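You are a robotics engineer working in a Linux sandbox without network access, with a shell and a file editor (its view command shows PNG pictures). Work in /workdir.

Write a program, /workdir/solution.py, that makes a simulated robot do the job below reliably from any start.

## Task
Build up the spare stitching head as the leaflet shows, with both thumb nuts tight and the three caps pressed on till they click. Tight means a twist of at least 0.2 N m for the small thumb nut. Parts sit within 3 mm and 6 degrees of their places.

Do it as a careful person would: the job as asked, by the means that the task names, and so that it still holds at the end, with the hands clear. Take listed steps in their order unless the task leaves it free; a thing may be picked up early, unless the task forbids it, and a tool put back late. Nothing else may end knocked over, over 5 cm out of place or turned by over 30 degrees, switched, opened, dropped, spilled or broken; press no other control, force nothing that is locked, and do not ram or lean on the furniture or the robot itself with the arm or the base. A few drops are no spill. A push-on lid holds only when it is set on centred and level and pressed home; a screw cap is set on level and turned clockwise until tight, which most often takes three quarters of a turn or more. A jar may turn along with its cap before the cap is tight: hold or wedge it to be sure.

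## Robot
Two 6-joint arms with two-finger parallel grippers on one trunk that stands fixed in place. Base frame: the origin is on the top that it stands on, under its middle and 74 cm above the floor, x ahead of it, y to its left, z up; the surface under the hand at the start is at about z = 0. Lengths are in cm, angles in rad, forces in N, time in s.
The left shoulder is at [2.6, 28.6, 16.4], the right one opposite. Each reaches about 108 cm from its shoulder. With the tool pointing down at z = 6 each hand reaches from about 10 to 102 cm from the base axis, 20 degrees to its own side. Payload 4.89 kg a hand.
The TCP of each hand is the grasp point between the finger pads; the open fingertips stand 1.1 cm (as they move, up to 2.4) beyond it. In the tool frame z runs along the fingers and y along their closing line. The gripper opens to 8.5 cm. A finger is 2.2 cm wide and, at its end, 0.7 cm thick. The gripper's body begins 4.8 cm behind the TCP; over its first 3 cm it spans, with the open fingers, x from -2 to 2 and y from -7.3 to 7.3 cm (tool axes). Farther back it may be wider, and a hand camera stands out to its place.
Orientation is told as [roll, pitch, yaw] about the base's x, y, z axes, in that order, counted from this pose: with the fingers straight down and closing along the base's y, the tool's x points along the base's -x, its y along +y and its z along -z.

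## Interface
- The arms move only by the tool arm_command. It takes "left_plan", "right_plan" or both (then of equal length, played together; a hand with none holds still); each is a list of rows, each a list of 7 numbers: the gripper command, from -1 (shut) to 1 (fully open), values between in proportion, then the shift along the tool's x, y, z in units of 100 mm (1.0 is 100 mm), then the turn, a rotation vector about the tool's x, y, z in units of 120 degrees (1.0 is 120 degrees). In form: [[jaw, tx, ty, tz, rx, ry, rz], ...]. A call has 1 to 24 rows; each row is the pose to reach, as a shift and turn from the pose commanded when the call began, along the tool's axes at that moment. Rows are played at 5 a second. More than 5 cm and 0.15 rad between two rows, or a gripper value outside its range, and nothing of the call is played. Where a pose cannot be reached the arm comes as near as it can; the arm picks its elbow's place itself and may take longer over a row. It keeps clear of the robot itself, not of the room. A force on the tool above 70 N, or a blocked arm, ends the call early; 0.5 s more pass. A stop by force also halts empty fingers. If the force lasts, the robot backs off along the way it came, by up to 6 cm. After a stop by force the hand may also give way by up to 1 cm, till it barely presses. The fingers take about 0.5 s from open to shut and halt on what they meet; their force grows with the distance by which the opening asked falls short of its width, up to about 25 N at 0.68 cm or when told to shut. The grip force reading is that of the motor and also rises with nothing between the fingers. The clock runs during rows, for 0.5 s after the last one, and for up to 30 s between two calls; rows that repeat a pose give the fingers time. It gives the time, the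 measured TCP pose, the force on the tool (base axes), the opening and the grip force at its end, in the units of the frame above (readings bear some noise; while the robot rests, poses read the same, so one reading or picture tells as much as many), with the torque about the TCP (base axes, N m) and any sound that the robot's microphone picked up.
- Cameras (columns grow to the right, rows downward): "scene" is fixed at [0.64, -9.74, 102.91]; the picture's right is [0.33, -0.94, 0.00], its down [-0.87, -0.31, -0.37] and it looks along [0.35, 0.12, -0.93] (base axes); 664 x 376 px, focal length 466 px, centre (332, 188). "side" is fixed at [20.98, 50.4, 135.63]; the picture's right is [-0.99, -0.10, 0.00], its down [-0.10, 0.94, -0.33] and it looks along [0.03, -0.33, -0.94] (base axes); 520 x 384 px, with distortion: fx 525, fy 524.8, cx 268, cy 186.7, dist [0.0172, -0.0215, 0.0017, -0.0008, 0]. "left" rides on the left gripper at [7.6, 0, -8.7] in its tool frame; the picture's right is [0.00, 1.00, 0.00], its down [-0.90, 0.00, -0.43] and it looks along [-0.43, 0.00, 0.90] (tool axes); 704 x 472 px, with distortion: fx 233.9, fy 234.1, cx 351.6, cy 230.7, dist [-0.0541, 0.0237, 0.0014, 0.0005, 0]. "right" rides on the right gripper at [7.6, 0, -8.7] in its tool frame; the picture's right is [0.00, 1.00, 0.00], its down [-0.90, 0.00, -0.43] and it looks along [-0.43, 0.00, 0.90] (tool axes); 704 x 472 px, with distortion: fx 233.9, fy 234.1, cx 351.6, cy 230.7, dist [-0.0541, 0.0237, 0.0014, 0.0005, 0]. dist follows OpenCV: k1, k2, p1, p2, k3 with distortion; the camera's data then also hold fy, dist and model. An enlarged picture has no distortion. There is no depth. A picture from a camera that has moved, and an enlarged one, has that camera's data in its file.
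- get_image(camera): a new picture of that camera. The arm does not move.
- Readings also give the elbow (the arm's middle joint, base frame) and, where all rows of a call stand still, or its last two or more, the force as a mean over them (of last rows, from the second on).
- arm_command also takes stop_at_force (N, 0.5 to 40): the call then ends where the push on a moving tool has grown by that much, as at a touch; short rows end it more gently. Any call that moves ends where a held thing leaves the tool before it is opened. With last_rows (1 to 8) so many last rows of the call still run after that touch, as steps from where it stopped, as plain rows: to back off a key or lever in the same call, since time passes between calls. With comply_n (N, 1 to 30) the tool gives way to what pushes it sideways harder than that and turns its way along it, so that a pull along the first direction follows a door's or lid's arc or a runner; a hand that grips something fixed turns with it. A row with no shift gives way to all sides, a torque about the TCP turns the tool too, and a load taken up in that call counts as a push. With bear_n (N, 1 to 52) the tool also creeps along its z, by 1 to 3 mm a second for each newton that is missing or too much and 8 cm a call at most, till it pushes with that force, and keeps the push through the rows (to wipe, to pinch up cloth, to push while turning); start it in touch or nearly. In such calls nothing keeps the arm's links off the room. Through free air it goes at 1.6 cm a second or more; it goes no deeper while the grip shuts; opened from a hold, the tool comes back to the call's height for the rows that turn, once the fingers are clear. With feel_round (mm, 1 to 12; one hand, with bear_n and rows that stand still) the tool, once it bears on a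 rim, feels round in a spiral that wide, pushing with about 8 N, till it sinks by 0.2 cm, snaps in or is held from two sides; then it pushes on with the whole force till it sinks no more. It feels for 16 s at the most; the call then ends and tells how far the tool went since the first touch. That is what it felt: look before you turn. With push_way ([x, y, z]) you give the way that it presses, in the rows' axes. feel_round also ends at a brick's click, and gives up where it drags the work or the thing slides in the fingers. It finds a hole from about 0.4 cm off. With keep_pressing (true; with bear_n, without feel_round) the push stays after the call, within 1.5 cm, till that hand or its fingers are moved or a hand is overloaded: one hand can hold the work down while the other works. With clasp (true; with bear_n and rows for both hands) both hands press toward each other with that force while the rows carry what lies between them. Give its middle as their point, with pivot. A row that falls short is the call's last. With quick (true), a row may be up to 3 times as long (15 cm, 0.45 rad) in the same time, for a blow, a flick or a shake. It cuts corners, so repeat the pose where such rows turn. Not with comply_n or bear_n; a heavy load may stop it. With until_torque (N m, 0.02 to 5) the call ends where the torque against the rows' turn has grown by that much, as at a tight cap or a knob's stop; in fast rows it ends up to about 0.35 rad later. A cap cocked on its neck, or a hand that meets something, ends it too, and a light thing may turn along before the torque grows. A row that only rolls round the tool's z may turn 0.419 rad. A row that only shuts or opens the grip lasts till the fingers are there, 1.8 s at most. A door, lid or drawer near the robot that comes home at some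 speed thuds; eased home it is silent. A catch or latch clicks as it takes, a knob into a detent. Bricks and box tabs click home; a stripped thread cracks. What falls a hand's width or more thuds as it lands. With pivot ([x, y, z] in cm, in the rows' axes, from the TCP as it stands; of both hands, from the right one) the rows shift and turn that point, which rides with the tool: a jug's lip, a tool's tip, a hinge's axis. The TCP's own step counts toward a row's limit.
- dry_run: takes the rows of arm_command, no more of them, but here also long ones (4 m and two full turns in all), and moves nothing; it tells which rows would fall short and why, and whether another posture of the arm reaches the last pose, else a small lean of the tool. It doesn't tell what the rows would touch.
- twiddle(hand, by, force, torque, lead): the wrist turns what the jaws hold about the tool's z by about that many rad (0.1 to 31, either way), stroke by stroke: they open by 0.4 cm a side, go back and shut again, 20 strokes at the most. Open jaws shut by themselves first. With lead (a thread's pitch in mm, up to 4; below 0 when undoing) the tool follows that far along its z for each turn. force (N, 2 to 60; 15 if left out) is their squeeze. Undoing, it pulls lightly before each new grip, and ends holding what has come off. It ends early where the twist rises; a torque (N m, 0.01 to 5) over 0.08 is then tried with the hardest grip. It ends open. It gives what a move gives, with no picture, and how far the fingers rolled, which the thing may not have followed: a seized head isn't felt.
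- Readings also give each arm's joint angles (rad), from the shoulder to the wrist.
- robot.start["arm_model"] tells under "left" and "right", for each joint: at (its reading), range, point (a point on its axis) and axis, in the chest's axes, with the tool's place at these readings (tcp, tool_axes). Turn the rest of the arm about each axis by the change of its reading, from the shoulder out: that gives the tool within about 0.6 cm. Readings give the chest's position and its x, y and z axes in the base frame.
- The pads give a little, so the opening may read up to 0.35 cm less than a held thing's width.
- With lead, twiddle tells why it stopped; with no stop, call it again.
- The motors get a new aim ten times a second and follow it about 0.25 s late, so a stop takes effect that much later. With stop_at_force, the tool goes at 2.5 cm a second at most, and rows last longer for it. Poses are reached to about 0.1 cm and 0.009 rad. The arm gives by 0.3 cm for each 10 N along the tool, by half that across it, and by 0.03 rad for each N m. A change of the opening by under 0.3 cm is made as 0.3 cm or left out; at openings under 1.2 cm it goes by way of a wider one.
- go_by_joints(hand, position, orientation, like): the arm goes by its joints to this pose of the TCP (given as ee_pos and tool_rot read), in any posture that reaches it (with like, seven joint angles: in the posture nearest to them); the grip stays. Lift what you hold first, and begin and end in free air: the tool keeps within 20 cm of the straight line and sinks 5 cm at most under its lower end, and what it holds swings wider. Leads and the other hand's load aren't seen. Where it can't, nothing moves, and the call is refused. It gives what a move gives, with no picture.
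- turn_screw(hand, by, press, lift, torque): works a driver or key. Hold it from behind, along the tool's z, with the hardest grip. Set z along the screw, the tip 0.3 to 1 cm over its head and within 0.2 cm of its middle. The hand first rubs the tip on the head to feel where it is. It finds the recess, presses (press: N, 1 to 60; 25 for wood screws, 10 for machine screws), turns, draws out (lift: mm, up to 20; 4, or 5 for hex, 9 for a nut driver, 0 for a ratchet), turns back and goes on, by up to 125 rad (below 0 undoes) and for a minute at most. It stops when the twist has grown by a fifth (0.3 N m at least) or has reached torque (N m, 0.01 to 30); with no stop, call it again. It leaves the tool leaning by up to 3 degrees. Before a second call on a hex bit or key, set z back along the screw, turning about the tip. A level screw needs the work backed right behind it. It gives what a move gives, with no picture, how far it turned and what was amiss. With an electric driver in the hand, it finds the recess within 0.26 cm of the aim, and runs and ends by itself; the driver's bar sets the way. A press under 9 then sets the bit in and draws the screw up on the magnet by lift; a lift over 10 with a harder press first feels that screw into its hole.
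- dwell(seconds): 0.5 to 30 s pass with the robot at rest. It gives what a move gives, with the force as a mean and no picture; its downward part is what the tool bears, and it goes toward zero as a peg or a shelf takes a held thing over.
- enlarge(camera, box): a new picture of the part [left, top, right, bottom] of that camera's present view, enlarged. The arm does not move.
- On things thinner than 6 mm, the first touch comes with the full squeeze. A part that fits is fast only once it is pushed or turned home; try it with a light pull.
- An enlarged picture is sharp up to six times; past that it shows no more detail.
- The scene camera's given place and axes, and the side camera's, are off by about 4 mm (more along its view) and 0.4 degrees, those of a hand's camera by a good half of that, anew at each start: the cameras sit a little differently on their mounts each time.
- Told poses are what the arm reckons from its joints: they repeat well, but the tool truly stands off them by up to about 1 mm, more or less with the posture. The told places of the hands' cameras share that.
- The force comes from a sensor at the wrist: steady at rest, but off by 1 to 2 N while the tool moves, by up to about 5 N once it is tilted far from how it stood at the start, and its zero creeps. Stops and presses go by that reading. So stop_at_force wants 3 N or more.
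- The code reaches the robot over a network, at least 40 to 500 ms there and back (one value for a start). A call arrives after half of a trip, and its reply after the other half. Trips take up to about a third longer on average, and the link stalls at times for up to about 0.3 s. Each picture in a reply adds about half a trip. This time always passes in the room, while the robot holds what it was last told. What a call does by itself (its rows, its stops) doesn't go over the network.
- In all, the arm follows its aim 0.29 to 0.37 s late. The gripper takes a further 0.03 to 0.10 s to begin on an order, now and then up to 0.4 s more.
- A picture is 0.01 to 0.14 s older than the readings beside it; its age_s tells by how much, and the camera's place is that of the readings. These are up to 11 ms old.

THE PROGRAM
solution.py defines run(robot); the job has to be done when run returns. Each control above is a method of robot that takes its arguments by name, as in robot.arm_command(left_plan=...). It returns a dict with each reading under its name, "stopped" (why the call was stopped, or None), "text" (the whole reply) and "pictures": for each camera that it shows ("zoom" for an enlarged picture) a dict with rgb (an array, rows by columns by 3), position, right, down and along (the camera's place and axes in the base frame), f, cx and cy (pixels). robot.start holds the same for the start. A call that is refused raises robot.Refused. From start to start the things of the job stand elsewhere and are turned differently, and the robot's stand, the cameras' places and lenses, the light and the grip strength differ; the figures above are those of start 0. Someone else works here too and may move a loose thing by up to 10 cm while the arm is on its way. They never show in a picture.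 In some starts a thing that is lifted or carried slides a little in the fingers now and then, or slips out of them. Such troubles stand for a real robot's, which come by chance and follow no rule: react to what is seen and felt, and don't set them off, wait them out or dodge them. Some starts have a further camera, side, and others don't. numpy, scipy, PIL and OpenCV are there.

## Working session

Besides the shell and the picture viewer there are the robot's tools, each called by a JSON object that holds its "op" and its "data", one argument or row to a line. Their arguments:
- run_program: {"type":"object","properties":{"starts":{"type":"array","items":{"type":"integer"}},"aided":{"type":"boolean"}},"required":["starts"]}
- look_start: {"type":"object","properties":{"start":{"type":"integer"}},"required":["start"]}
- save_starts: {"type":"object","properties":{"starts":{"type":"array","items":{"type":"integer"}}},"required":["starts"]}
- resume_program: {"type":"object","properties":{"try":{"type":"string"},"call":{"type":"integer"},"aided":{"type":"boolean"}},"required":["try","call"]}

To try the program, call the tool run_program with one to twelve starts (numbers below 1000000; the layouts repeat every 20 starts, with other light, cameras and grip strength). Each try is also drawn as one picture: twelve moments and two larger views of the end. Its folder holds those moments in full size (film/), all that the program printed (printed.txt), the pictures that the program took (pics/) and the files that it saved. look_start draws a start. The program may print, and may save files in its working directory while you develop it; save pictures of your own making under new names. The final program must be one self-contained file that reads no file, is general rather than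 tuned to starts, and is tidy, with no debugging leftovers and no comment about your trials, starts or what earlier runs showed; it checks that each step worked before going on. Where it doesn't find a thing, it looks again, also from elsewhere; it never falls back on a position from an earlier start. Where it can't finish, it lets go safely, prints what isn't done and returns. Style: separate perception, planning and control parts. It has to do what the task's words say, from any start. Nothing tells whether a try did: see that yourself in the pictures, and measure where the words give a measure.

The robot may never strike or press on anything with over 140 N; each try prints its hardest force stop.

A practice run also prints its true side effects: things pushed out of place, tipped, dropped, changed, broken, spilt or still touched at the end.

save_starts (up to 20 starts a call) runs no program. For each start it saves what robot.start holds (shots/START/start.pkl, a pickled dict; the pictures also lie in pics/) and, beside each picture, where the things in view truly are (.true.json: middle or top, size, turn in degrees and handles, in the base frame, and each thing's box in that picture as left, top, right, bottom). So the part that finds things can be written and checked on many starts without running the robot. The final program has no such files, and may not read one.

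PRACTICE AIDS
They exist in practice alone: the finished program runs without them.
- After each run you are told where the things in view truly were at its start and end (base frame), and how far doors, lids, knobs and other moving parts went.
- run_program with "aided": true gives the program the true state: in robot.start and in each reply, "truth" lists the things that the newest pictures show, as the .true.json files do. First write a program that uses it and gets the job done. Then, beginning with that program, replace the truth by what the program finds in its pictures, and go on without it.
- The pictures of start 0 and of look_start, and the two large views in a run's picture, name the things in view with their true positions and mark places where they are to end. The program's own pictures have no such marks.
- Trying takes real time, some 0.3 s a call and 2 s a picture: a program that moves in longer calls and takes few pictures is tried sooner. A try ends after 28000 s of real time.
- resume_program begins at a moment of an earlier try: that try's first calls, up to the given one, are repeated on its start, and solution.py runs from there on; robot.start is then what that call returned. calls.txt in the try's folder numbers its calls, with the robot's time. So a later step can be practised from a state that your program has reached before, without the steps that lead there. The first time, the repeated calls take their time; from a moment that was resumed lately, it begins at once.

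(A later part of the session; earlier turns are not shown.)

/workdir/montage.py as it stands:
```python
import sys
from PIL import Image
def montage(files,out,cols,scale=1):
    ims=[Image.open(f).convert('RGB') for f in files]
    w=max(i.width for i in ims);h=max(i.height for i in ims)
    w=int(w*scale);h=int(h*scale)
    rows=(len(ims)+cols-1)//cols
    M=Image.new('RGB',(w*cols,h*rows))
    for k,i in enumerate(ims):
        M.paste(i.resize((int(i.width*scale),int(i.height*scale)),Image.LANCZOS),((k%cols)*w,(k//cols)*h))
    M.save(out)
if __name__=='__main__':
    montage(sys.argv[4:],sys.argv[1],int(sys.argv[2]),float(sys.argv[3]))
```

View /workdir/v/a.png

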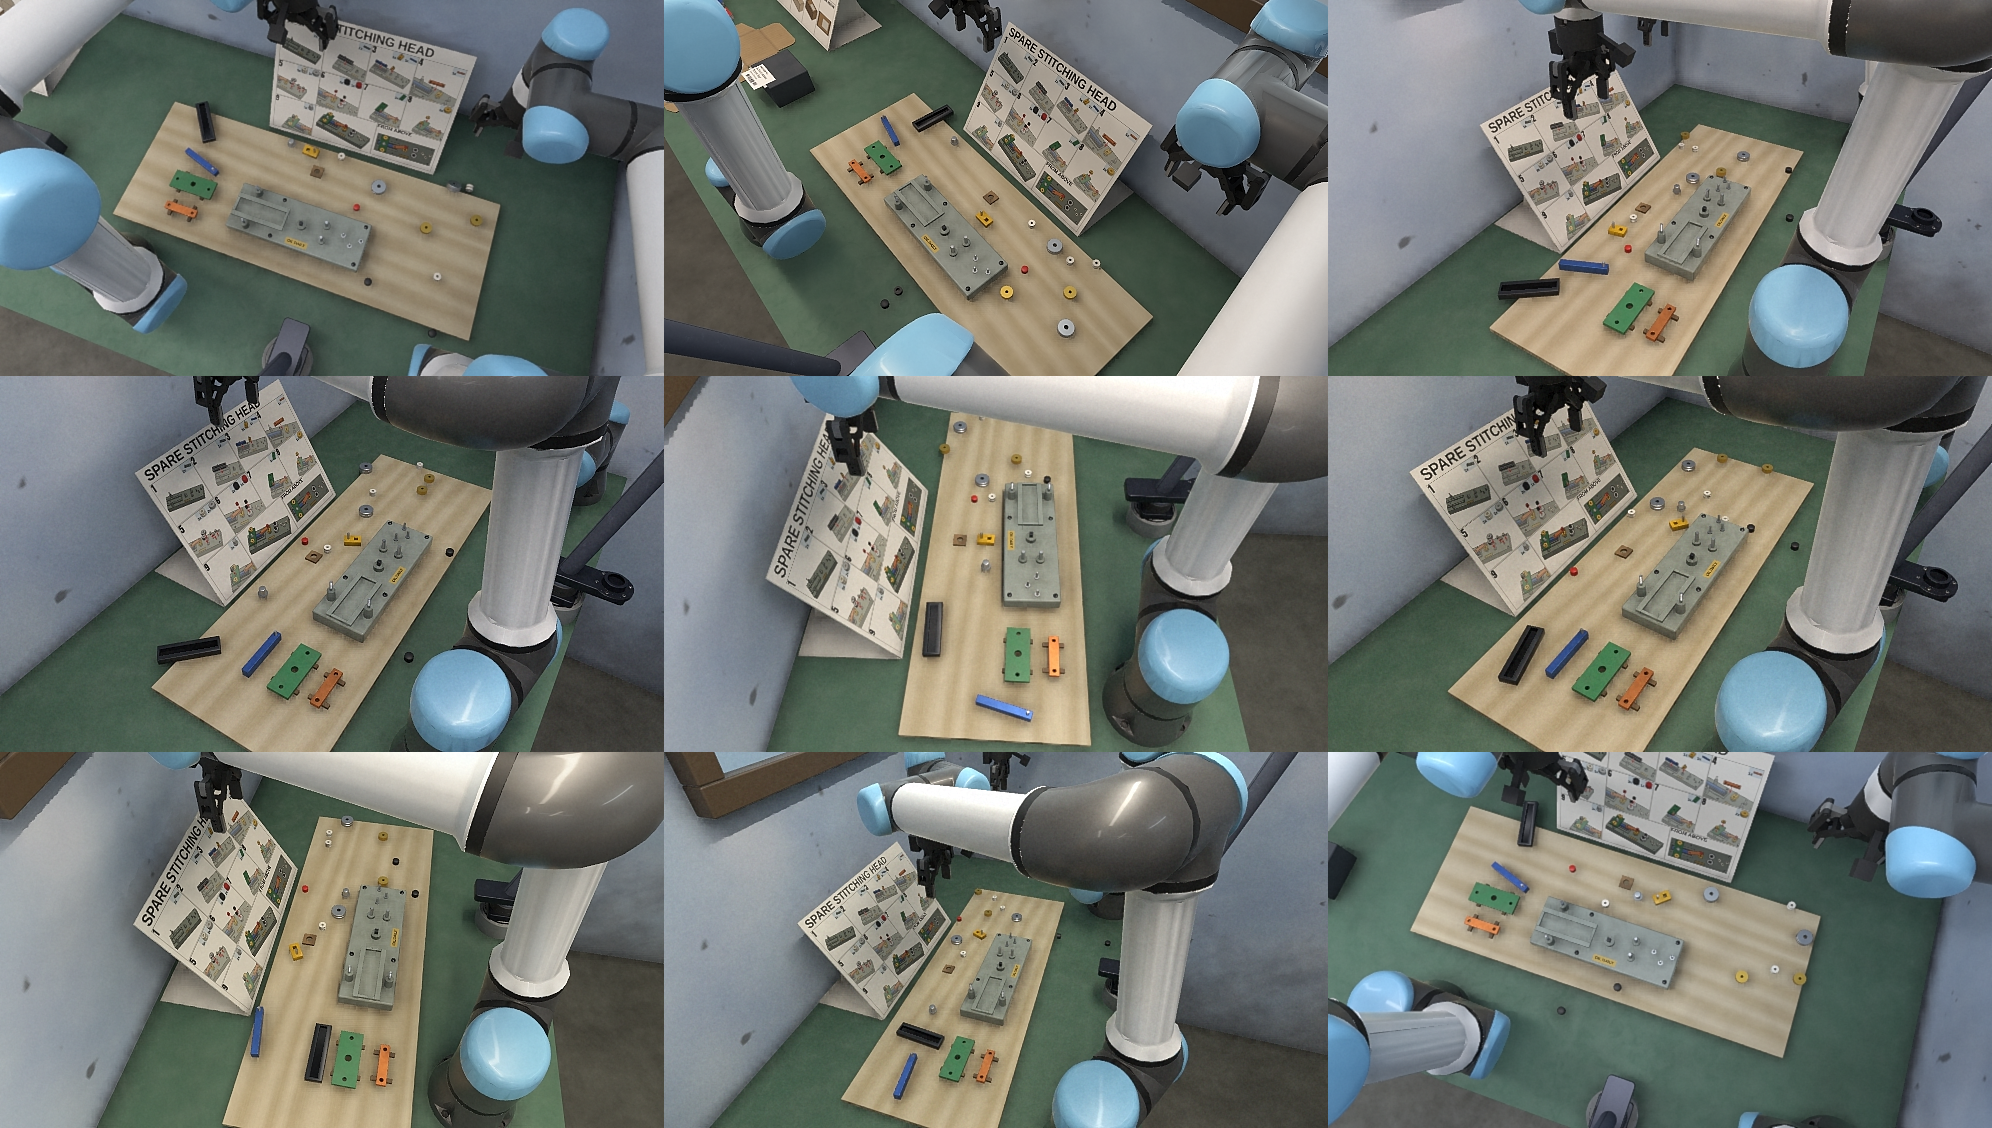

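View /workdir/v/b.png

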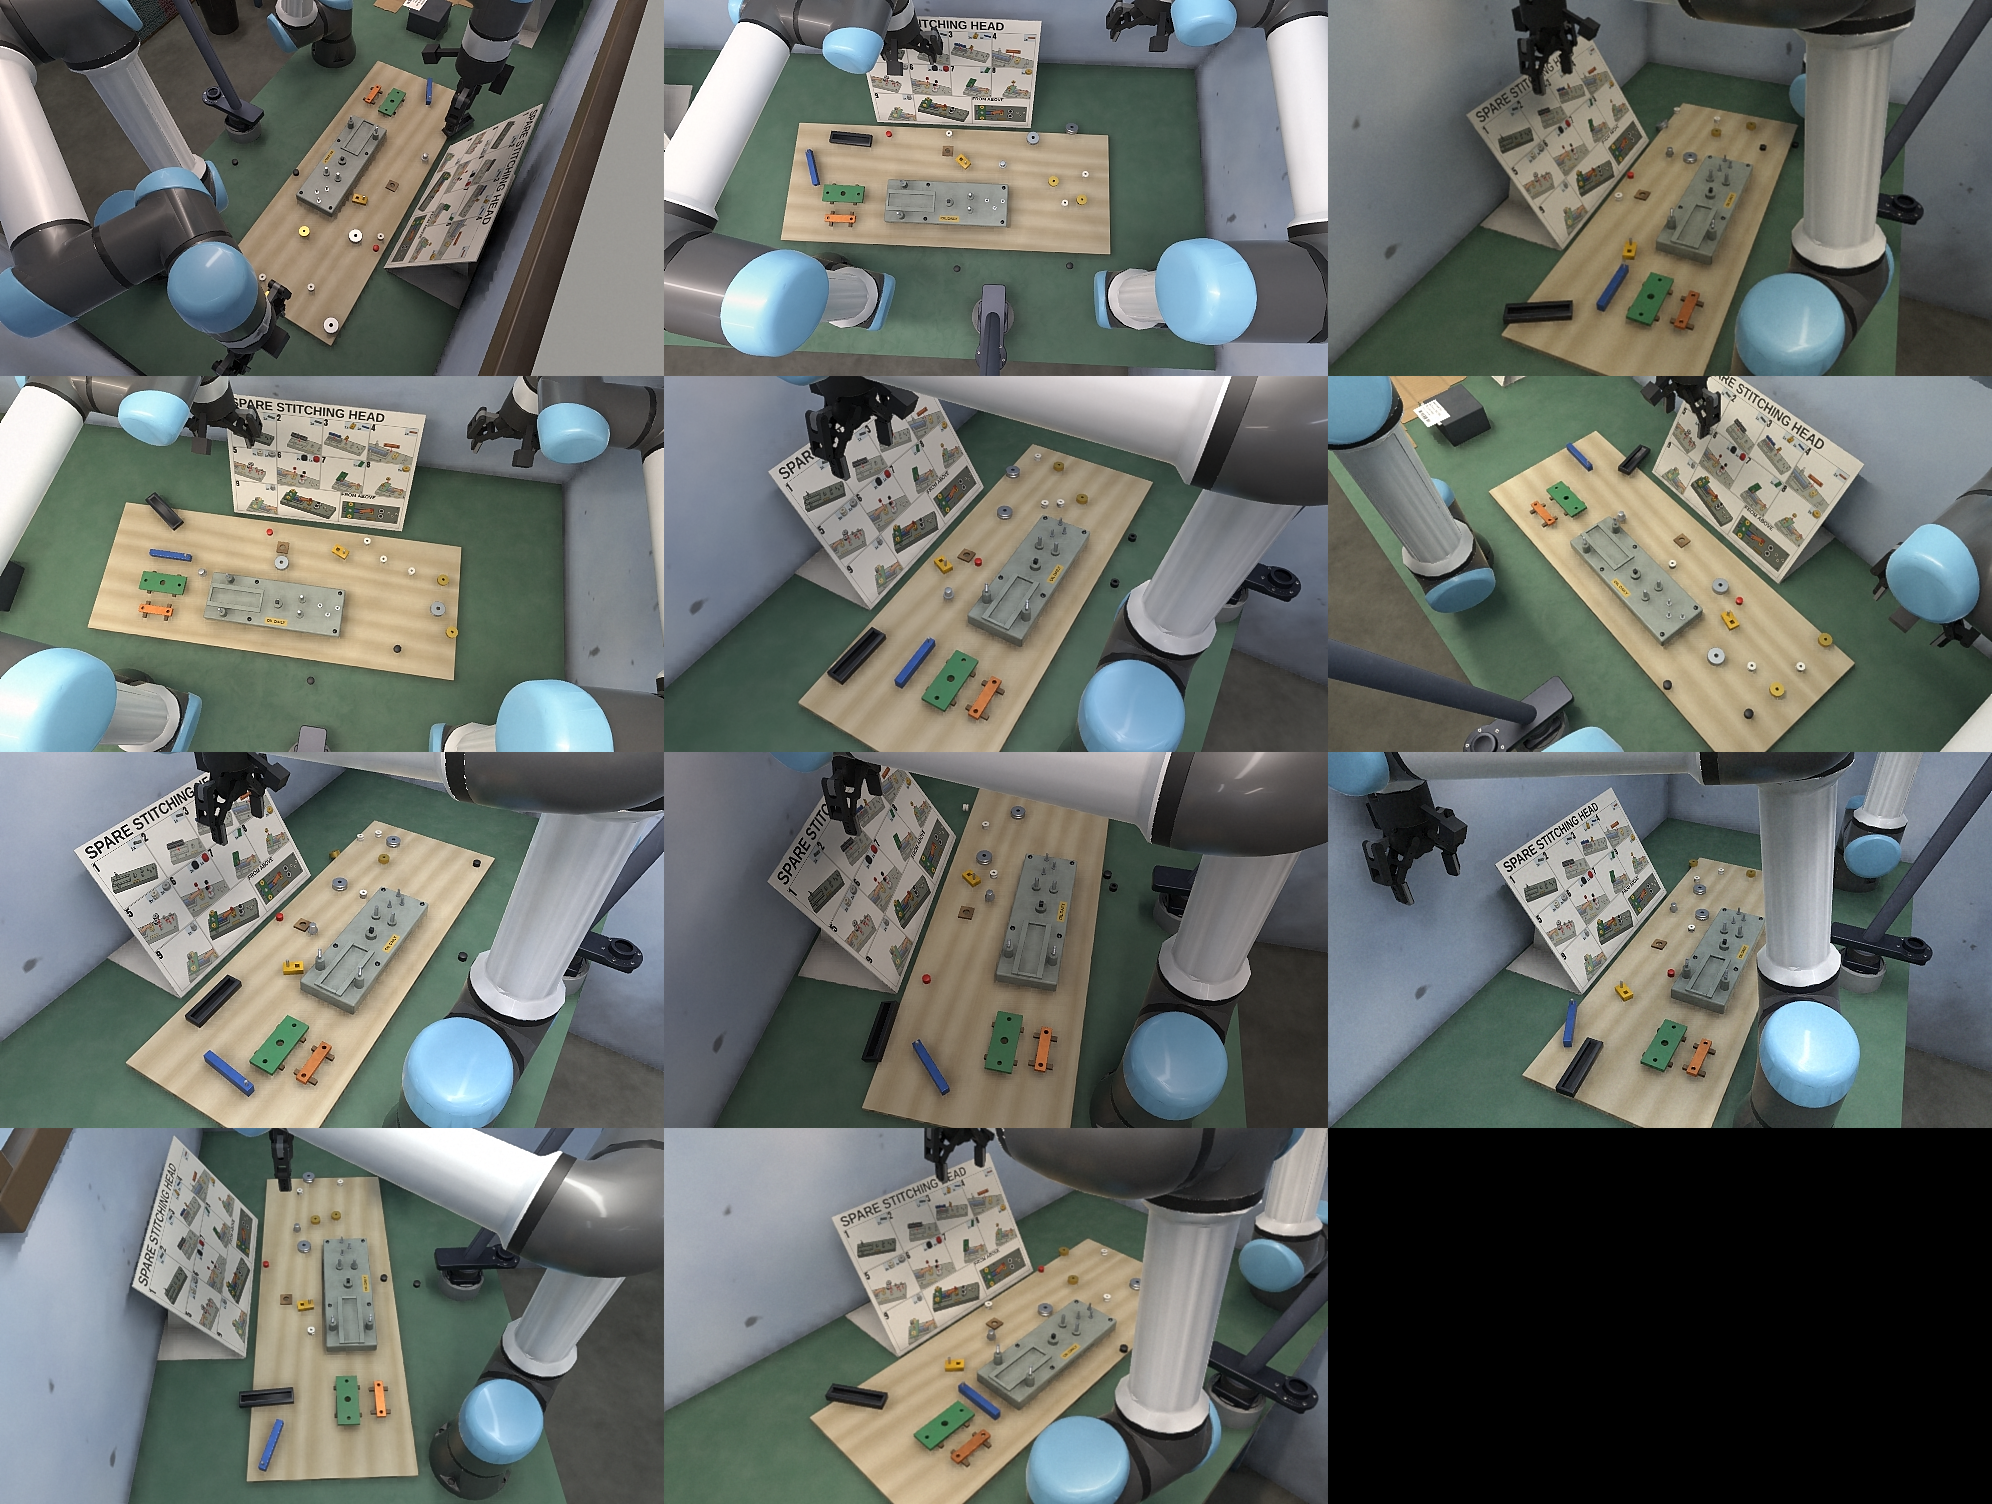

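```bash
cd /workdir; python3 - <<'E'
import json,glob,pickle
for s in range(20):
    T={}
    for f in glob.glob(f'/workdir/shots/{s}/pics/*.true.json'):
        for t in json.load(open(f))['things']:
            T[(t['name'],tuple(t['centre']))]=t
    b=[t for t in T.values() if 'body' in t['name']][0]
    print('---',s,len(T),'body',b['centre'],b['yaw'], [ (t['name'][:5],t['centre'][:2],t['yaw']) for t in T.values() if t['name'][:5] in('green','bronz')])
    for k in sorted(T):
        t=T[k]
        if t['tilt']>0 or (t['foot_top_z'][0]<1.1) or t['name'] not in ['black bender bar','black roller cap','blue driver bar','bronze drive link','green face plate','red crank cap','small thumb nut','steel feed roller','stitching head body','white wire roller','wire swivel','yellow crank arm']: print('  ',t['name'],t['centre'],t['size'],t['yaw'],t['tilt'],t['foot_top_z'])
E
```

```text
--- 0 16 body [27.1, 8.0, 5.0] -90.0 [('bronz', [22.1, 35.0], -90.0), ('green', [28.6, 35.0], -90.0)]
   black roller cap [15.1, -26.5, 0.6] [1.7, 1.7, 1.2] 105.0 0 [0.0, 1.2]
   steel feed roller [48.8, -22.6, 1.6] [3.4, 3.4, 1.4] 61.0 37 [-0.4, 3.5]
   white wire roller [49.9, -26.3, 0.8] [1.6, 1.6, 1.2] -88.0 90 [-0.3, 1.9]
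--- 1 16 body [32.1, 13.0, 5.0] -90.0 [('bronz', [27.1, 40.0], -90.0), ('green', [33.6, 40.0], -90.0)]
   black roller cap [13.5, 8.5, 0.6] [1.7, 1.7, 1.2] -158.0 0 [0.0, 1.2]
   black roller cap [17.2, 9.0, 0.6] [1.7, 1.7, 1.2] 129.0 180 [0.0, 1.2]
--- 2 16 body [32.1, 13.0, 5.0] -90.0 [('bronz', [27.1, 40.0], -90.0), ('green', [33.6, 40.0], -90.0)]
   black roller cap [16.3, -0.3, 0.6] [1.7, 1.7, 1.2] 138.0 0 [0.0, 1.2]
--- 3 16 body [32.1, 13.0, 5.0] -90.0 [('bronz', [27.1, 40.0], -90.0), ('green', [33.6, 40.0], -90.0)]
   black roller cap [18.4, 26.0, 0.6] [1.7, 1.7, 1.2] 3.0 0 [0.0, 1.2]
--- 4 16 body [26.7, 9.3, 5.0] 92.0 [('bronz', [22.1, 35.0], -90.0), ('green', [28.6, 35.0], -90.0)]
--- 5 16 body [31.9, 11.1, 5.0] -90.0 [('bronz', [26.9, 38.1], -90.0), ('green', [33.4, 38.1], -90.0)]
   black roller cap [17.4, -8.0, 0.6] [1.7, 1.7, 1.2] -60.0 0 [0.0, 1.2]
--- 6 16 body [27.1, 13.0, 5.0] -90.0 [('bronz', [22.1, 40.0], -90.0), ('green', [28.6, 40.0], -90.0)]
--- 7 16 body [32.1, 3.0, 5.0] -90.0 [('bronz', [27.1, 30.0], -90.0), ('green', [33.6, 30.0], -90.0)]
   black roller cap [5.1, -21.4, 0.6] [1.7, 1.7, 1.2] 75.0 0 [0.0, 1.2]
   black roller cap [19.8, -20.2, 0.8] [1.7, 1.7, 1.2] -90.0 88 [-0.3, 2.0]
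--- 8 16 body [32.1, 13.0, 5.0] -90.0 [('bronz', [27.1, 40.0], -90.0), ('green', [33.6, 40.0], -90.0)]
   black roller cap [15.6, 17.4, 0.6] [1.7, 1.7, 1.2] -42.0 0 [0.0, 1.2]
--- 9 16 body [32.1, 3.0, 5.0] -90.0 [('bronz', [27.1, 30.0], -90.0), ('green', [33.6, 30.0], -90.0)]
   black bender bar [54.1, 32.2, 1.6] [11.0, 3.2, 1.4] 69.0 16 [0.0, 3.3]
   black roller cap [4.8, -10.8, 0.6] [1.7, 1.7, 1.2] -77.0 0 [0.0, 1.2]
--- 10 16 body [27.1, 13.0, 5.0] -90.0 [('bronz', [22.1, 40.0], -90.0), ('green', [28.6, 40.0], -90.0)]
   black roller cap [10.9, 9.6, 0.6] [1.7, 1.7, 1.2] 113.0 0 [0.0, 1.2]
   black roller cap [12.9, -18.8, 0.6] [1.7, 1.7, 1.2] 53.0 0 [0.0, 1.2]
   steel feed roller [49.4, -19.0, 1.4] [3.4, 3.4, 1.4] -88.0 26 [0.0, 2.8]
--- 11 16 body [27.1, 3.0, 5.0] -90.0 [('bronz', [22.1, 30.0], -90.0), ('green', [28.6, 30.0], -90.0)]
   black roller cap [15.0, -29.9, 0.6] [1.7, 1.7, 1.2] 77.0 0 [0.0, 1.2]
   steel feed roller [48.7, -24.9, 1.6] [3.4, 3.4, 1.4] 120.0 39 [-0.4, 3.7]
--- 12 16 body [32.1, 13.0, 5.0] -90.0 [('bronz', [27.1, 40.0], -90.0), ('green', [33.6, 40.0], -90.0)]
   black roller cap [16.7, 2.5, 0.6] [1.7, 1.7, 1.2] 15.0 0 [0.0, 1.2]
--- 13 16 body [32.1, 13.0, 5.0] -90.0 [('bronz', [27.1, 40.0], -90.0), ('green', [33.6, 40.0], -90.0)]
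   black roller cap [17.9, 5.4, 0.6] [1.7, 1.7, 1.2] -6.0 180 [0.0, 1.2]
   black roller cap [19.2, -8.7, 0.6] [1.7, 1.7, 1.2] 1.0 180 [0.0, 1.2]
--- 14 16 body [32.1, 13.0, 5.0] -90.0 [('bronz', [27.1, 40.0], -90.0), ('green', [33.6, 40.0], -90.0)]
   black bender bar [53.9, 39.9, 1.8] [11.0, 3.2, 1.4] -158.0 11 [0.0, 3.5]
--- 15 16 body [32.1, 13.0, 5.0] -90.0 [('bronz', [27.1, 40.0], -90.0), ('green', [33.6, 40.0], -90.0)]
   black roller cap [16.0, 4.7, 0.6] [1.7, 1.7, 1.2] 46.0 0 [0.0, 1.2]
--- 16 16 body [27.1, 8.0, 5.0] -90.0 [('bronz', [22.1, 35.0], -90.0), ('green', [28.6, 35.0], -90.0)]
   black bender bar [49.4, 37.0, 1.4] [11.0, 3.2, 1.4] -88.0 24 [0.0, 2.8]
   black roller cap [13.4, -4.7, 0.6] [1.7, 1.7, 1.2] -39.0 180 [0.0, 1.2]
   black roller cap [14.9, -8.2, 0.6] [1.7, 1.7, 1.2] -55.0 0 [0.0, 1.2]
   white wire roller [49.7, -23.0, 0.8] [1.6, 1.6, 1.2] -88.0 90 [-0.2, 1.8]
--- 17 16 body [27.1, 8.0, 5.0] -90.0 [('bronz', [22.1, 35.0], -90.0), ('green', [28.6, 35.0], -90.0)]
   black roller cap [12.4, 6.9, 0.6] [1.7, 1.7, 1.2] 170.0 0 [0.0, 1.2]
--- 18 16 body [27.1, 3.0, 5.0] -90.0 [('bronz', [22.1, 30.0], -90.0), ('green', [28.6, 30.0], -90.0)]
   black roller cap [10.2, -0.2, 0.6] [1.7, 1.7, 1.2] 91.0 0 [0.0, 1.2]
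--- 19 16 body [32.1, 13.0, 5.0] -90.0 [('bronz', [27.1, 40.0], -90.0), ('green', [33.6, 40.0], -90.0)]
```

```bash
cd /workdir; mkdir -p exp; cat > exp/base0.py <<'E'
import numpy as np, pickle, json
from scipy.spatial.transform import Rotation as Rot
D=np.diag([-1.,1,-1])
def R_of(rpy): return Rot.from_euler('xyz',rpy).as_matrix()@D
def rpy_of(R): return Rot.from_matrix(R@D).as_euler('xyz')
class Arm:
    def __init__(s,robot,h):
        s.r=robot;s.h=h;s.sync(robot.start);s.jaw=1.
    def sync(s,d):
        s.p=np.array(d[s.h+'_ee_pos'],float);s.R=R_of(d[s.h+'_tool_rot'])
    def go(s,p,R=None,jaw=None,step=3.,ang=0.13,hold=0,**kw):
        p=np.array(p,float);R=s.R if R is None else R
        if jaw is not None: s.jaw=jaw
        while True:
            dp=s.R.T@(p-s.p);rv=Rot.from_matrix(s.R.T@R).as_rotvec()
            n=max(1,int(np.ceil(max(np.linalg.norm(dp)/step,np.linalg.norm(rv)/ang))))
            m=min(n,24-hold)
            rows=[[s.jaw,*(dp*(i+1)/n/10),*(rv*(i+1)/n/(2*np.pi/3))] for i in range(m)]
            rows+=[rows[-1]]*hold
            d=s.r.arm_command(**{s.h+'_plan':[[float(x) for x in r] for r in rows]},**kw)
            s.p=s.p+s.R@dp*m/n;s.R=s.R@Rot.from_rotvec(rv*m/n).as_matrix()
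            if d['stopped']:
                print('stopped',d['stopped']);s.sync(d);return d
            if m==n: return d
E
cat exp/base0.py > solution.py; cat >> solution.py <<'E'
def run(robot):
    import os; print(os.getcwd(), os.listdir('.'), os.path.exists('/workdir/exp'))
    print(json.dumps(robot.start['truth'])[:3000])
    L=Arm(robot,'left');Rr=Arm(robot,'right')
    d=L.go([35,35,30]);print(d['text']);print(d.keys(), d['pictures'].keys())
    d=Rr.go([42,0,28],R_of([0,-0.3,0]));print(d['text'])
    d=robot.get_image(camera='right');print(d['text'],d.keys())
    for b in ([100,0,400,200],[300,0,600,200],[100,150,400,350],[300,150,600,350]):
        d=robot.enlarge(camera='right',box=b)
        print(d['text'],{k:(v.shape if k=='rgb' else v) for k,v in d['pictures']['zoom'].items()})
    d=Rr.go([35,-35,30],R_of([0,0,0]))
    d=robot.get_image(camera='scene')
    for b in ([270,10,370,90],[360,30,480,110],[265,70,375,150],[355,90,465,180]):
        d=robot.enlarge(camera='scene',box=b)
E
```

```text
(no output)
```

{"op": "run_program", "data": {
  "starts": [0],
  "aided": true
}}

```text
start 0: the program ran to its end; ended at 13 s after 13 calls; force stops 0; side effects: none; picture: runs/002_start0/film.png
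truly, at the start (base frame, cm): stitching head body middle [27.1, 8.0, 5.0], turned -90.0 degrees; black bender bar middle [44.9, 39.7, 1.9], turned 34.0 degrees; blue driver bar middle [34.6, 35.7, 2.7], turned -109.0 degrees; yellow crank arm middle [45.9, 12.2, 2.6], turned 175.0 degrees; bronze drive link middle [22.1, 35.0, 2.3], turned -90.0 degrees; steel feed roller middle [42.5, -6.0, 1.9], turned 149.0 degrees; steel feed roller middle [48.8, -22.6, 1.6], turned 61.0 degrees; white wire roller middle [47.1, 4.8, 1.8], turned -89.0 degrees; white wire roller middle [49.9, -26.3, 0.8], turned -88.0 degrees; white wire roller middle [26.7, -24.2, 1.8], turned -164.0 degrees; green face plate middle [28.6, 35.0, 2.3], turned -90.0 degrees; wire swivel middle [46.3, 17.3, 2.4], turned -154.0 degrees; red crank cap middle [36.1, -2.7, 1.8], turned -164.0 degrees; black roller cap middle [15.1, -26.5, 0.6], turned 105.0 degrees; small thumb nut middle [42.0, -29.3, 1.9], turned -180.0 degrees; black roller cap middle [20.7, -10.4, 1.8], turned -168.0 degrees
truly, at the end (base frame, cm): stitching head body middle [27.1, 8.0, 5.0], turned -90.0 degrees; black bender bar middle [44.9, 39.7, 1.9], turned 34.0 degrees; blue driver bar middle [34.6, 35.7, 2.7], turned -109.0 degrees; yellow crank arm middle [45.9, 12.2, 2.6], turned 175.0 degrees; bronze drive link middle [22.1, 35.0, 2.3], turned -90.0 degrees; steel feed roller middle [42.5, -6.0, 1.9], turned 149.0 degrees; steel feed roller middle [48.8, -22.6, 1.6], turned 61.0 degrees; white wire roller middle [47.1, 4.8, 1.8], turned -89.0 degrees; white wire roller middle [49.9, -26.3, 0.8], turned -88.0 degrees; white wire roller middle [26.7, -24.2, 1.8], turned -164.0 degrees; green face plate middle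 [28.6, 35.0, 2.3], turned -90.0 degrees; wire swivel middle [46.3, 17.3, 2.4], turned -154.0 degrees; red crank cap middle [36.1, -2.7, 1.8], turned -164.0 degrees; black roller cap middle [15.1, -26.5, 0.6], turned 105.0 degrees; small thumb nut middle [42.0, -29.3, 1.9], turned -180.0 degrees; black roller cap middle [20.7, -10.4, 1.8], turned -168.0 degrees
ime', 'left_ee_pos', 'left_tool_rot', 'left_wrist_force', 'left_wrist_torque', 'left_opening', 'left_grip_force', 'left_joint angles', 'left_elbow', 'right_ee_pos', 'right_tool_rot', 'right_wrist_force', 'right_wrist_torque', 'right_opening', 'right_grip_force', 'right_joint angles', 'right_elbow', "left joints allow a turn about the tool's z of", 'chest position', 'chest axes', 'truth', 'pictures']) dict_keys([])
time: 5.3
left_ee_pos: [35.0, 34.98, 30.01]
left_tool_rot: [0.0, -0.002, 0.0]
left_wrist_force: [-0.4, -0.6, 0.7]
left_wrist_torque: [0.06, -0.06, -0.01]
left_opening: 8.53
left_grip_force: 0.0
left_joint angles: [-0.229, -0.559, 0.0, 2.084, 1.527, 1.571, -0.229]
left_elbow: [-15.81, 36.2, 52.4]
right_ee_pos: [41.96, -0.01, 28.02]
right_tool_rot: [-0.002, -0.3, -0.002]
right_wrist_force: [-0.1, 0.3, 0.1]
right_wrist_torque: [-0.03, -0.01, -0.01]
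right_opening: 8.53
right_grip_force: 0.1
right_joint angles: [0.703, 0.037, 0.0, 1.792, 2.058, 1.765, 0.684]
right_elbow: [6.69, -40.51, 58.9]
right joints allow a turn about the tool's z of: [2.269, -3.665]
chest position: [-0.0, -0.0, 16.39]
chest axes: [[1.0, 0.0, 0.0], [0.0, 1.0, 0.0], [0.0, 0.0, 1.0]]
taken dict_keys(['stopped', 'text', 'taken', 'truth', 'pictures'])
2.27 times; it has an f, cx and cy of its own {'position': array([ 3.215e+01, -3.000e-02,  3.406e+01]), 'right': array([1.5e-03, 1.0e+00, 2.0e-04]), 'down': array([ 0.7346, -0.0012,  0.6784]), 'along': array([ 0.6784, -0.0008, -0.7346]), 'f': 531.1, 'cx': 590.5, 'cy': 543.1, 'age_s': 0.019, 'rgb': (474, 704, 3)}
2.27 times; it has an f, cx and cy of its own {'position': array([ 3.215e+01, -3.000e-02,  3.407e+01]), 'right': array([1.5e-03, 1.0e+00, 2.0e-04]), 'down': array([ 0.7346, -0.0012,  0.6784]), 'along': array([ 0.6784, -0.0008, -0.7346]), 'f': 532.0, 'cx': 121.7, 'cy': 543.5, 'age_s': 0.041, 'rgb': (474, 704, 3)}
2.28 times; it has an f, cx and cy of its own {'position': array([ 3.215e+01, -3.000e-02,  3.407e+01]), 'right': array([1.5e-03, 1.0e+00, 1.0e-04]), 'down': array([ 0.7346, -0.0012,  0.6785]), 'along': array([ 0.6785, -0.0009, -0.7346]), 'f': 532.9, 'cx': 592.2, 'cy': 193.0, 'age_s': 0.036, 'rgb': (474, 704, 3)}
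2.28 times; it has an f, cx and cy of its own {'position': array([ 3.215e+01, -3.000e-02,  3.407e+01]), 'right': array([1.5e-03, 1.0e+00, 1.0e-04]), 'down': array([ 0.7346, -0.0012,  0.6785]), 'along': array([ 0.6784, -0.0009, -0.7346]), 'f': 534.3, 'cx': 119.4, 'cy': 192.9, 'age_s': 0.035, 'rgb': (474, 704, 3)}
```

```bash
cd /workdir; ls -R runs/002_start0 | head -70; head -c 5000 runs/002_start0/printed.txt; cat runs/002_start0/calls.txt
```

```text
runs/002_start0:
calls.txt
film
film.png
pics
printed.txt
solution.py

runs/002_start0/film:
00_0s.png
01_0s.png
02_5s.png
03_5s.png
04_5s.png
05_11s.png
06_11s.png
07_11s.png
08_11s.png
09_11s.png
10_13s.png
11_13s.png

runs/002_start0/pics:
000_left.json
000_left.png
000_right.json
000_right.png
000_scene.json
000_scene.png
000_side.json
000_side.png
004_right.json
004_right.png
005_zoom.json
005_zoom.png
006_zoom.json
006_zoom.png
007_zoom.json
007_zoom.png
008_zoom.json
008_zoom.png
011_scene.json
011_scene.png
012_zoom.json
012_zoom.png
013_zoom.json
013_zoom.png
014_zoom.json
014_zoom.png
015_zoom.json
015_zoom.png
/workdir/runs/002_start0 ['.link', 'solution.py', 'printed.txt', 'pics'] True
[{"name": "stitching head body", "centre": [27.1, 8.0, 5.0], "size": [31.0, 11.0, 7.6], "yaw": -90.0, "tilt": 0, "foot_top_z": [1.2, 8.8]}, {"name": "black bender bar", "centre": [44.9, 39.7, 1.9], "size": [11.0, 3.2, 1.4], "yaw": 34.0, "tilt": 0, "foot_top_z": [1.2, 2.6]}, {"name": "blue driver bar", "centre": [34.6, 35.7, 2.7], "size": [9.8, 1.4, 2.9], "yaw": -109.0, "tilt": 0, "foot_top_z": [1.2, 4.1]}, {"name": "yellow crank arm", "centre": [45.9, 12.2, 2.6], "size": [2.2, 3.7, 2.8], "yaw": 175.0, "tilt": 0, "foot_top_z": [1.2, 4.0]}, {"name": "bronze drive link", "centre": [22.1, 35.0, 2.3], "size": [7.7, 1.8, 0.8], "yaw":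 -90.0, "tilt": 0, "foot_top_z": [1.9, 2.7]}, {"name": "steel feed roller", "centre": [42.5, -6.0, 1.9], "size": [3.4, 3.4, 1.4], "yaw": 149.0, "tilt": 0, "foot_top_z": [1.2, 2.6]}, {"name": "steel feed roller", "centre": [48.8, -22.6, 1.6], "size": [3.4, 3.4, 1.4], "yaw": 61.0, "tilt": 37, "foot_top_z": [-0.4, 3.5]}, {"name": "white wire roller", "centre": [47.1, 4.8, 1.8], "size": [1.6, 1.6, 1.2], "yaw": -89.0, "tilt": 0, "foot_top_z": [1.2, 2.4]}, {"name": "white wire roller", "centre": [49.9, -26.3, 0.8], "size": [1.6, 1.6, 1.2], "yaw": -88.0, "tilt": 90, "foot_top_z": [-0.3, 1.9]}, {"name": "white wire roller", "centre": [26.7, -24.2, 1.8], "size": [1.6, 1.6, 1.2], "yaw": -164.0, "tilt": 0, "foot_top_z": [1.2, 2.4]}, {"name": "green face plate", "centre": [28.6, 35.0, 2.3], "size": [10.4, 4.4, 0.8], "yaw": -90.0, "tilt": 0, "foot_top_z": [1.9, 2.7]}, {"name": "wire swivel", "centre": [46.3, 17.3, 2.4], "size": [2.0, 2.0, 2.4], "yaw": -154.0, "tilt": 0, "foot_top_z": [1.2, 3.6]}, {"name": "red crank cap", "centre": [36.1, -2.7, 1.8], "size": [1.5, 1.5, 1.2], "yaw": -164.0, "tilt": 0, "foot_top_z": [1.2, 2.4]}, {"name": "black roller cap", "centre": [15.1, -26.5, 0.6], "size": [1.7, 1.7, 1.2], "yaw": 105.0, "tilt": 0, "foot_top_z": [0.0, 1.2]}, {"name": "small thumb nut", "centre": [42.0, -29.3, 1.9], "size": [2.6, 2.6, 1.4], "yaw": -180.0, "tilt": 0, "foot_top_z": [1.2, 2.6]}, {"name": "black roller cap", "centre": [20.7, -10.4, 1.8], "size": [1.7, 1.7, 1.2], "yaw": -168.0, "tilt": 0, "foot_top_z": [1.2, 2.4]}]
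time: 2.6
left_ee_pos: [34.97, 35.0, 30.0]
left_tool_rot: [-0.002, -0.003, 0.0]
left_wrist_force: [-0.3, -0.1, 0.6]
left_wrist_torque: [0.0, -0.05, -0.01]
left_opening: 8.53
left_grip_force: 0.1
left_joint angles: [-0.232, -0.562, 0.0, 2.087, 1.527, 1.567, -0.232]
left_elbow: [-15.91, 36.11, 52.38]
right_ee_pos: [49.84, -25.74, 26.11]
right_tool_rot: [0.0, 0.0, 0.0]
right_wrist_force: [0.4, 0.0, 0.1]
right_wrist_torque: [-0.01, 0.07, 0.0]
right_opening: 8.53
right_grip_force: 0.1
right_joint angles: [0.065, -0.082, 0.0, 1.869, 1.787, 1.571, 0.065]
right_elbow: [2.5, -41.48, 58.78]
left joints allow a turn about the tool's z of: [2.793, -3.142]
chest position: [-0.0, -0.0, 16.39]
chest axes: [[1.0, 0.0001, 0.0], [-0.0001, 1.0, 0.0], [0.0, 0.0, 1.0]]
dict_keys(['stopped', 'text', 'time', 'left_ee_pos', 'left_tool_rot', 'left_wrist_force', 'left_wrist_torque', 'left_opening', 'left_grip_force', 'left_joint angles', 'left_elbow', 'right_ee_pos', 'right_tool_rot', 'right_wrist_force', 'right_wrist_torque', 'right_opening', 'right_grip_force', 'right_joint angles', 'right_elbow', "left joints allow a turn about the tool's z of", 'chest position', 'chest axes', 'truth', 'pictures']) dict_keys([])
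time: 5.3
left_ee_pos: [35.0, 34.98, 30.01]
left_tool_rot: [0.0, -0.002, 0.0]
left_wrist_force: [-0.4, -0.6, 0.7]
left_wrist_torque: [0.06, -0.06, -0.01]
left_opening: 8.53
left_grip_force: 0.0
left_joint angles: [-0.229, -0.559, 0.0, 2.084, 1.527, 1.571, -0.229]
left_elbow: [-15.81, 36.2, 52.4]
right_ee_pos: [41.96, -0.01, 28.02]
right_tool_rot: [-0.002, -0.3, -0.002]
right_wrist_force: [-0.1, 0.3, 0.1]
right_wrist_torque: [-0.03, -0.01, -0.01]
right_opening: 8.53
right_grip_force: 0.1
right_joint angles: [0.703, 0.037, 0.0, 1.792, 2.058, 1.765, 0.684]
right_elbow: [6.69, -40.51, 58.9]
right joints allow a turn about the tool's z of: [2.269, -3.665]
chest position: [-0.0, -0.0, 16.39]
chest axes: [[1.0, 0.0, 0.0], [0.0, 1.0, 0.0], [0.0, 0.0, 1.0]]
taken dict_keys(['stopped', 'text', 'taken', 'truth', 'pictures'])
2.27 times; it has an f, cx and cy of its own {'position': array([ 3.215e+01, -3.000e-02,  3.406e+01]), 'right': array([1.5e-03, 1.0e+00, 2.0e-04]), 'down': array([ 0.7346, -0.0012,  0.6784]), 'along': array([ 0.6784, -0.0008, -0.7346]), 'f': 531.1, 'cx': 590.5, 'cy': 543.1, 'age_s': 0.019, 'rgb': (474, 704, 3)}
2.27 times; it has an f, cx and cy of its own {'position': array([ 3.215e+01, -3.000e-02,  3.407e+01]), 'right': array([1.5e-03, 1.0e+00, 2.0e-04]), 'down': array([ 0.7346, -0.0012,  0.6784]), 'along': array([ 0.6784, -0.0008, -0.7346]), 'f': 532.0, 'cx': 121.7, 'cy': 543.5, 'age_s': 0.041, 'rgb': (474, 704, 3)}
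2.28 times; it has an f, cx and cy of its own {'position': array([ 3.215e+01, -3.001 2.6 s arm_command
2 5.3 s arm_command
3 5.6 s get_image
4 6.0 s enlarge
5 6.4 s enlarge
6 6.8 s enlarge
7 7.2 s enlarge
8 10.8 s arm_command
9 11.1 s get_image
10 11.5 s enlarge
11 11.9 s enlarge
12 12.3 s enlarge
13 12.8 s enlarge
```

```bash
cd /workdir; python3 montage.py v/a.png 2 1.3 runs/002_start0/pics/01[2345]_zoom.png; python3 - <<'E'
from PIL import Image
Image.open('/workdir/runs/002_start0/pics/004_right.png').rotate(180).resize((1408,944),Image.LANCZOS).save('/workdir/v/b.png')
E
```

```text
(no output)
```

View /workdir/v/a.png

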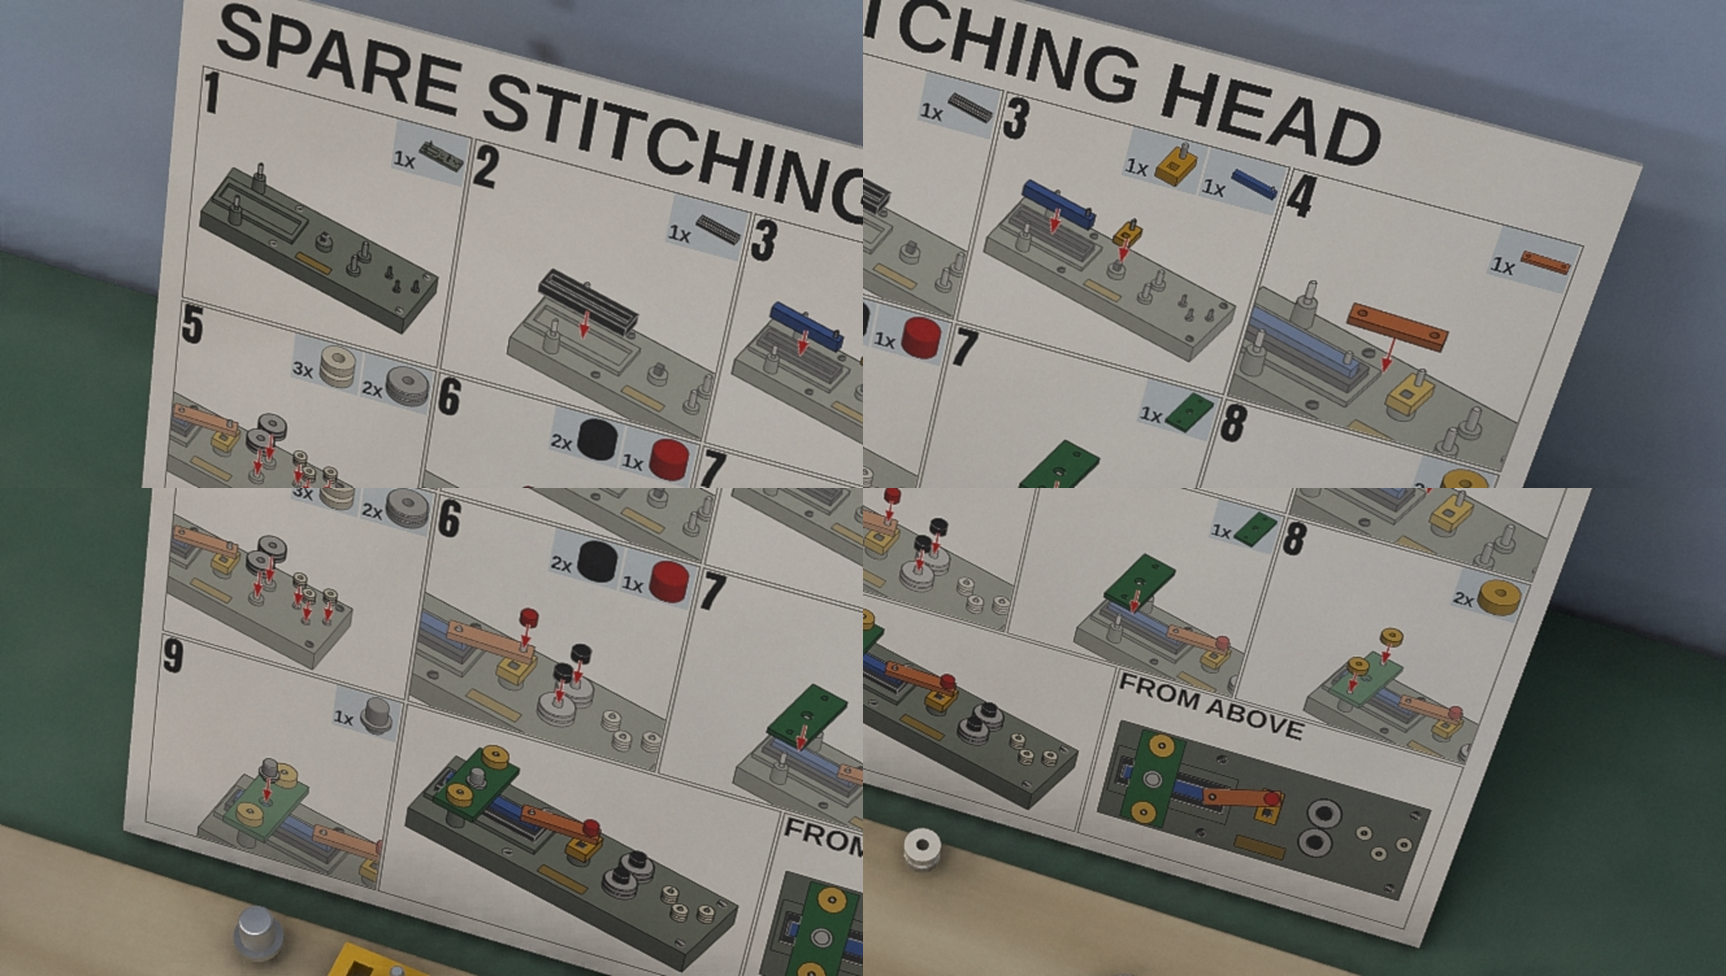

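View /workdir/v/b.png

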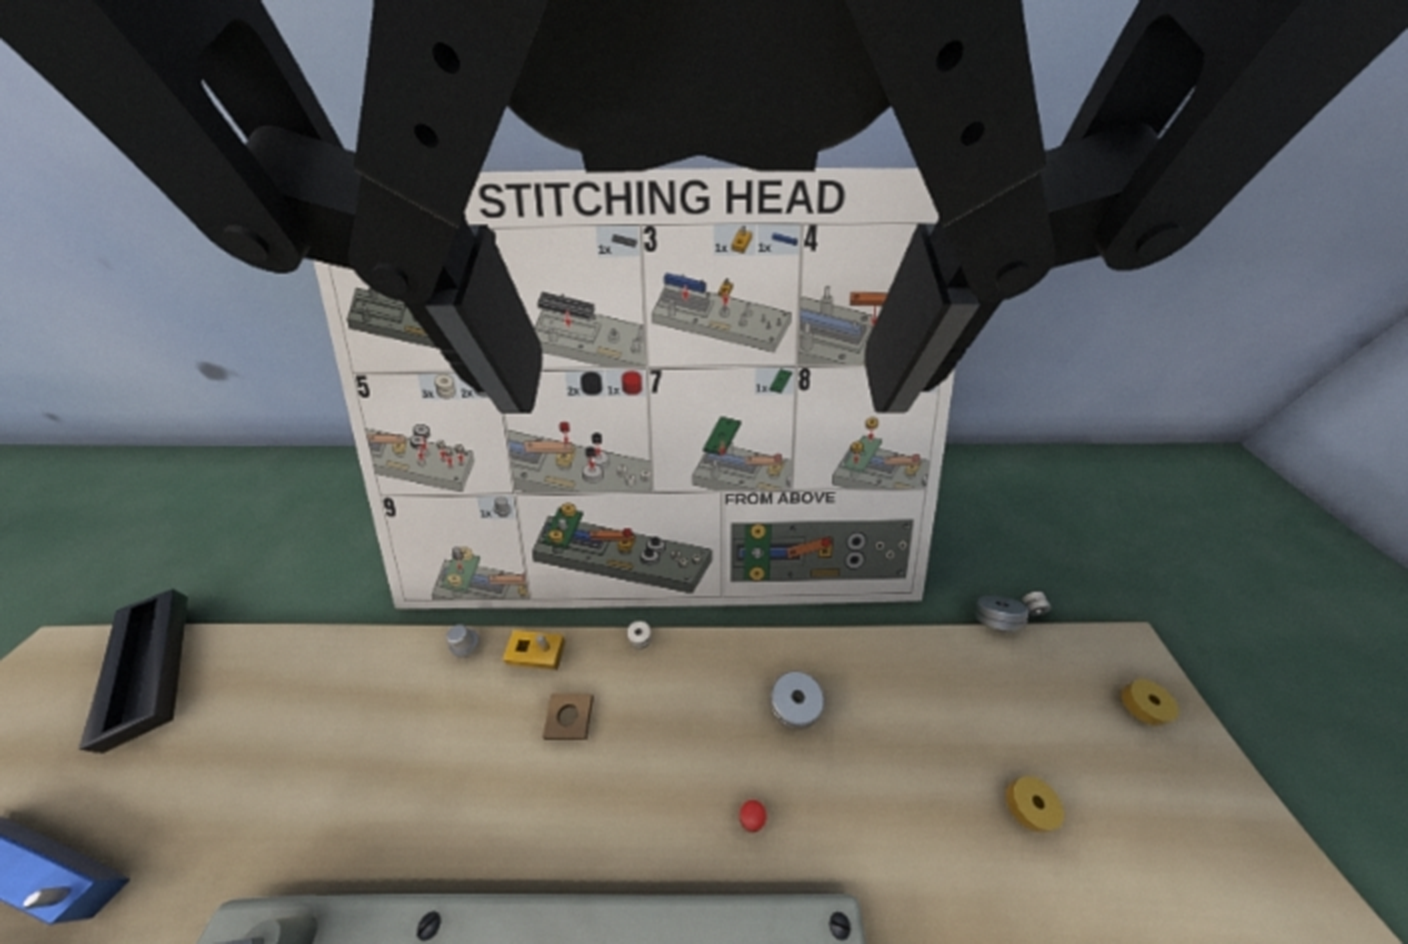

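```bash
cd /workdir; cat >> exp/base0.py <<'E'
def proj(c,P):
    P=np.asarray(P,float)-c['position']
    x=P@c['right']/(P@c['along']);y=P@c['down']/(P@c['along'])
    if 'dist' in c:
        k1,k2,p1,p2,k3=c['dist'];r2=x*x+y*y;g=1+k1*r2+k2*r2*r2+k3*r2**3
        x,y=x*g+2*p1*x*y+p2*(r2+2*x*x),y*g+p1*(r2+2*y*y)+2*p2*x*y
    return np.stack([c['f']*x+c['cx'],c.get('fy',c['f'])*y+c['cy']],-1)
def zoom(robot,name,c,P,k=6):
    u,v=proj(c,P);H,W=c['rgb'].shape[:2];w=W/k/2;h=H/k/2
    u=min(max(u,w),W-w);v=min(max(v,h),H-h)
    return robot.enlarge(camera=name,box=[int(u-w),int(v-h),int(u+w),int(v+h)])['pictures']['zoom']
E
cat exp/base0.py > solution.py; cat >> solution.py <<'E'
def run(robot):
    L=Arm(robot,'left');Rr=Arm(robot,'right')
    d=L.go([35,35,30])
    d=Rr.go([42,5,20],R_of([0,-0.25,0]))
    c=robot.get_image(camera='right')['pictures']['right']
    for P in ([52.5,-6,3.5],[52.5,6,3.5],[53,16,4],[56,-8,11],[56,1,11],[56,9,11],[56,17,11],[60,9,18],[60,1,18],[60,-8,18]):
        zoom(robot,'right',c,P,5)
    d=Rr.go([33,8,22],R_of([0,0.43,0]))
    c=robot.get_image(camera='right')['pictures']['right']
    for y in (18,8,-2):
        zoom(robot,'right',c,[27,y,4],4)
    d=Rr.go([24,8,15],R_of([0,-0.3,0]))
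    c=robot.get_image(camera='right')['pictures']['right']
    for y in (18,8,-2):
        zoom(robot,'right',c,[27,y,5],3)
    d=Rr.go([42,10,12],R_of([0,-0.2,0]))
    c=robot.get_image(camera='right')['pictures']['right']
    for P in ([46.3,17.3,2.4],[45.9,12.2,2.6],[47.1,4.8,1.8],[41,10,1.5]):
        zoom(robot,'right',c,P,6)
E
```

```text
(no output)
```

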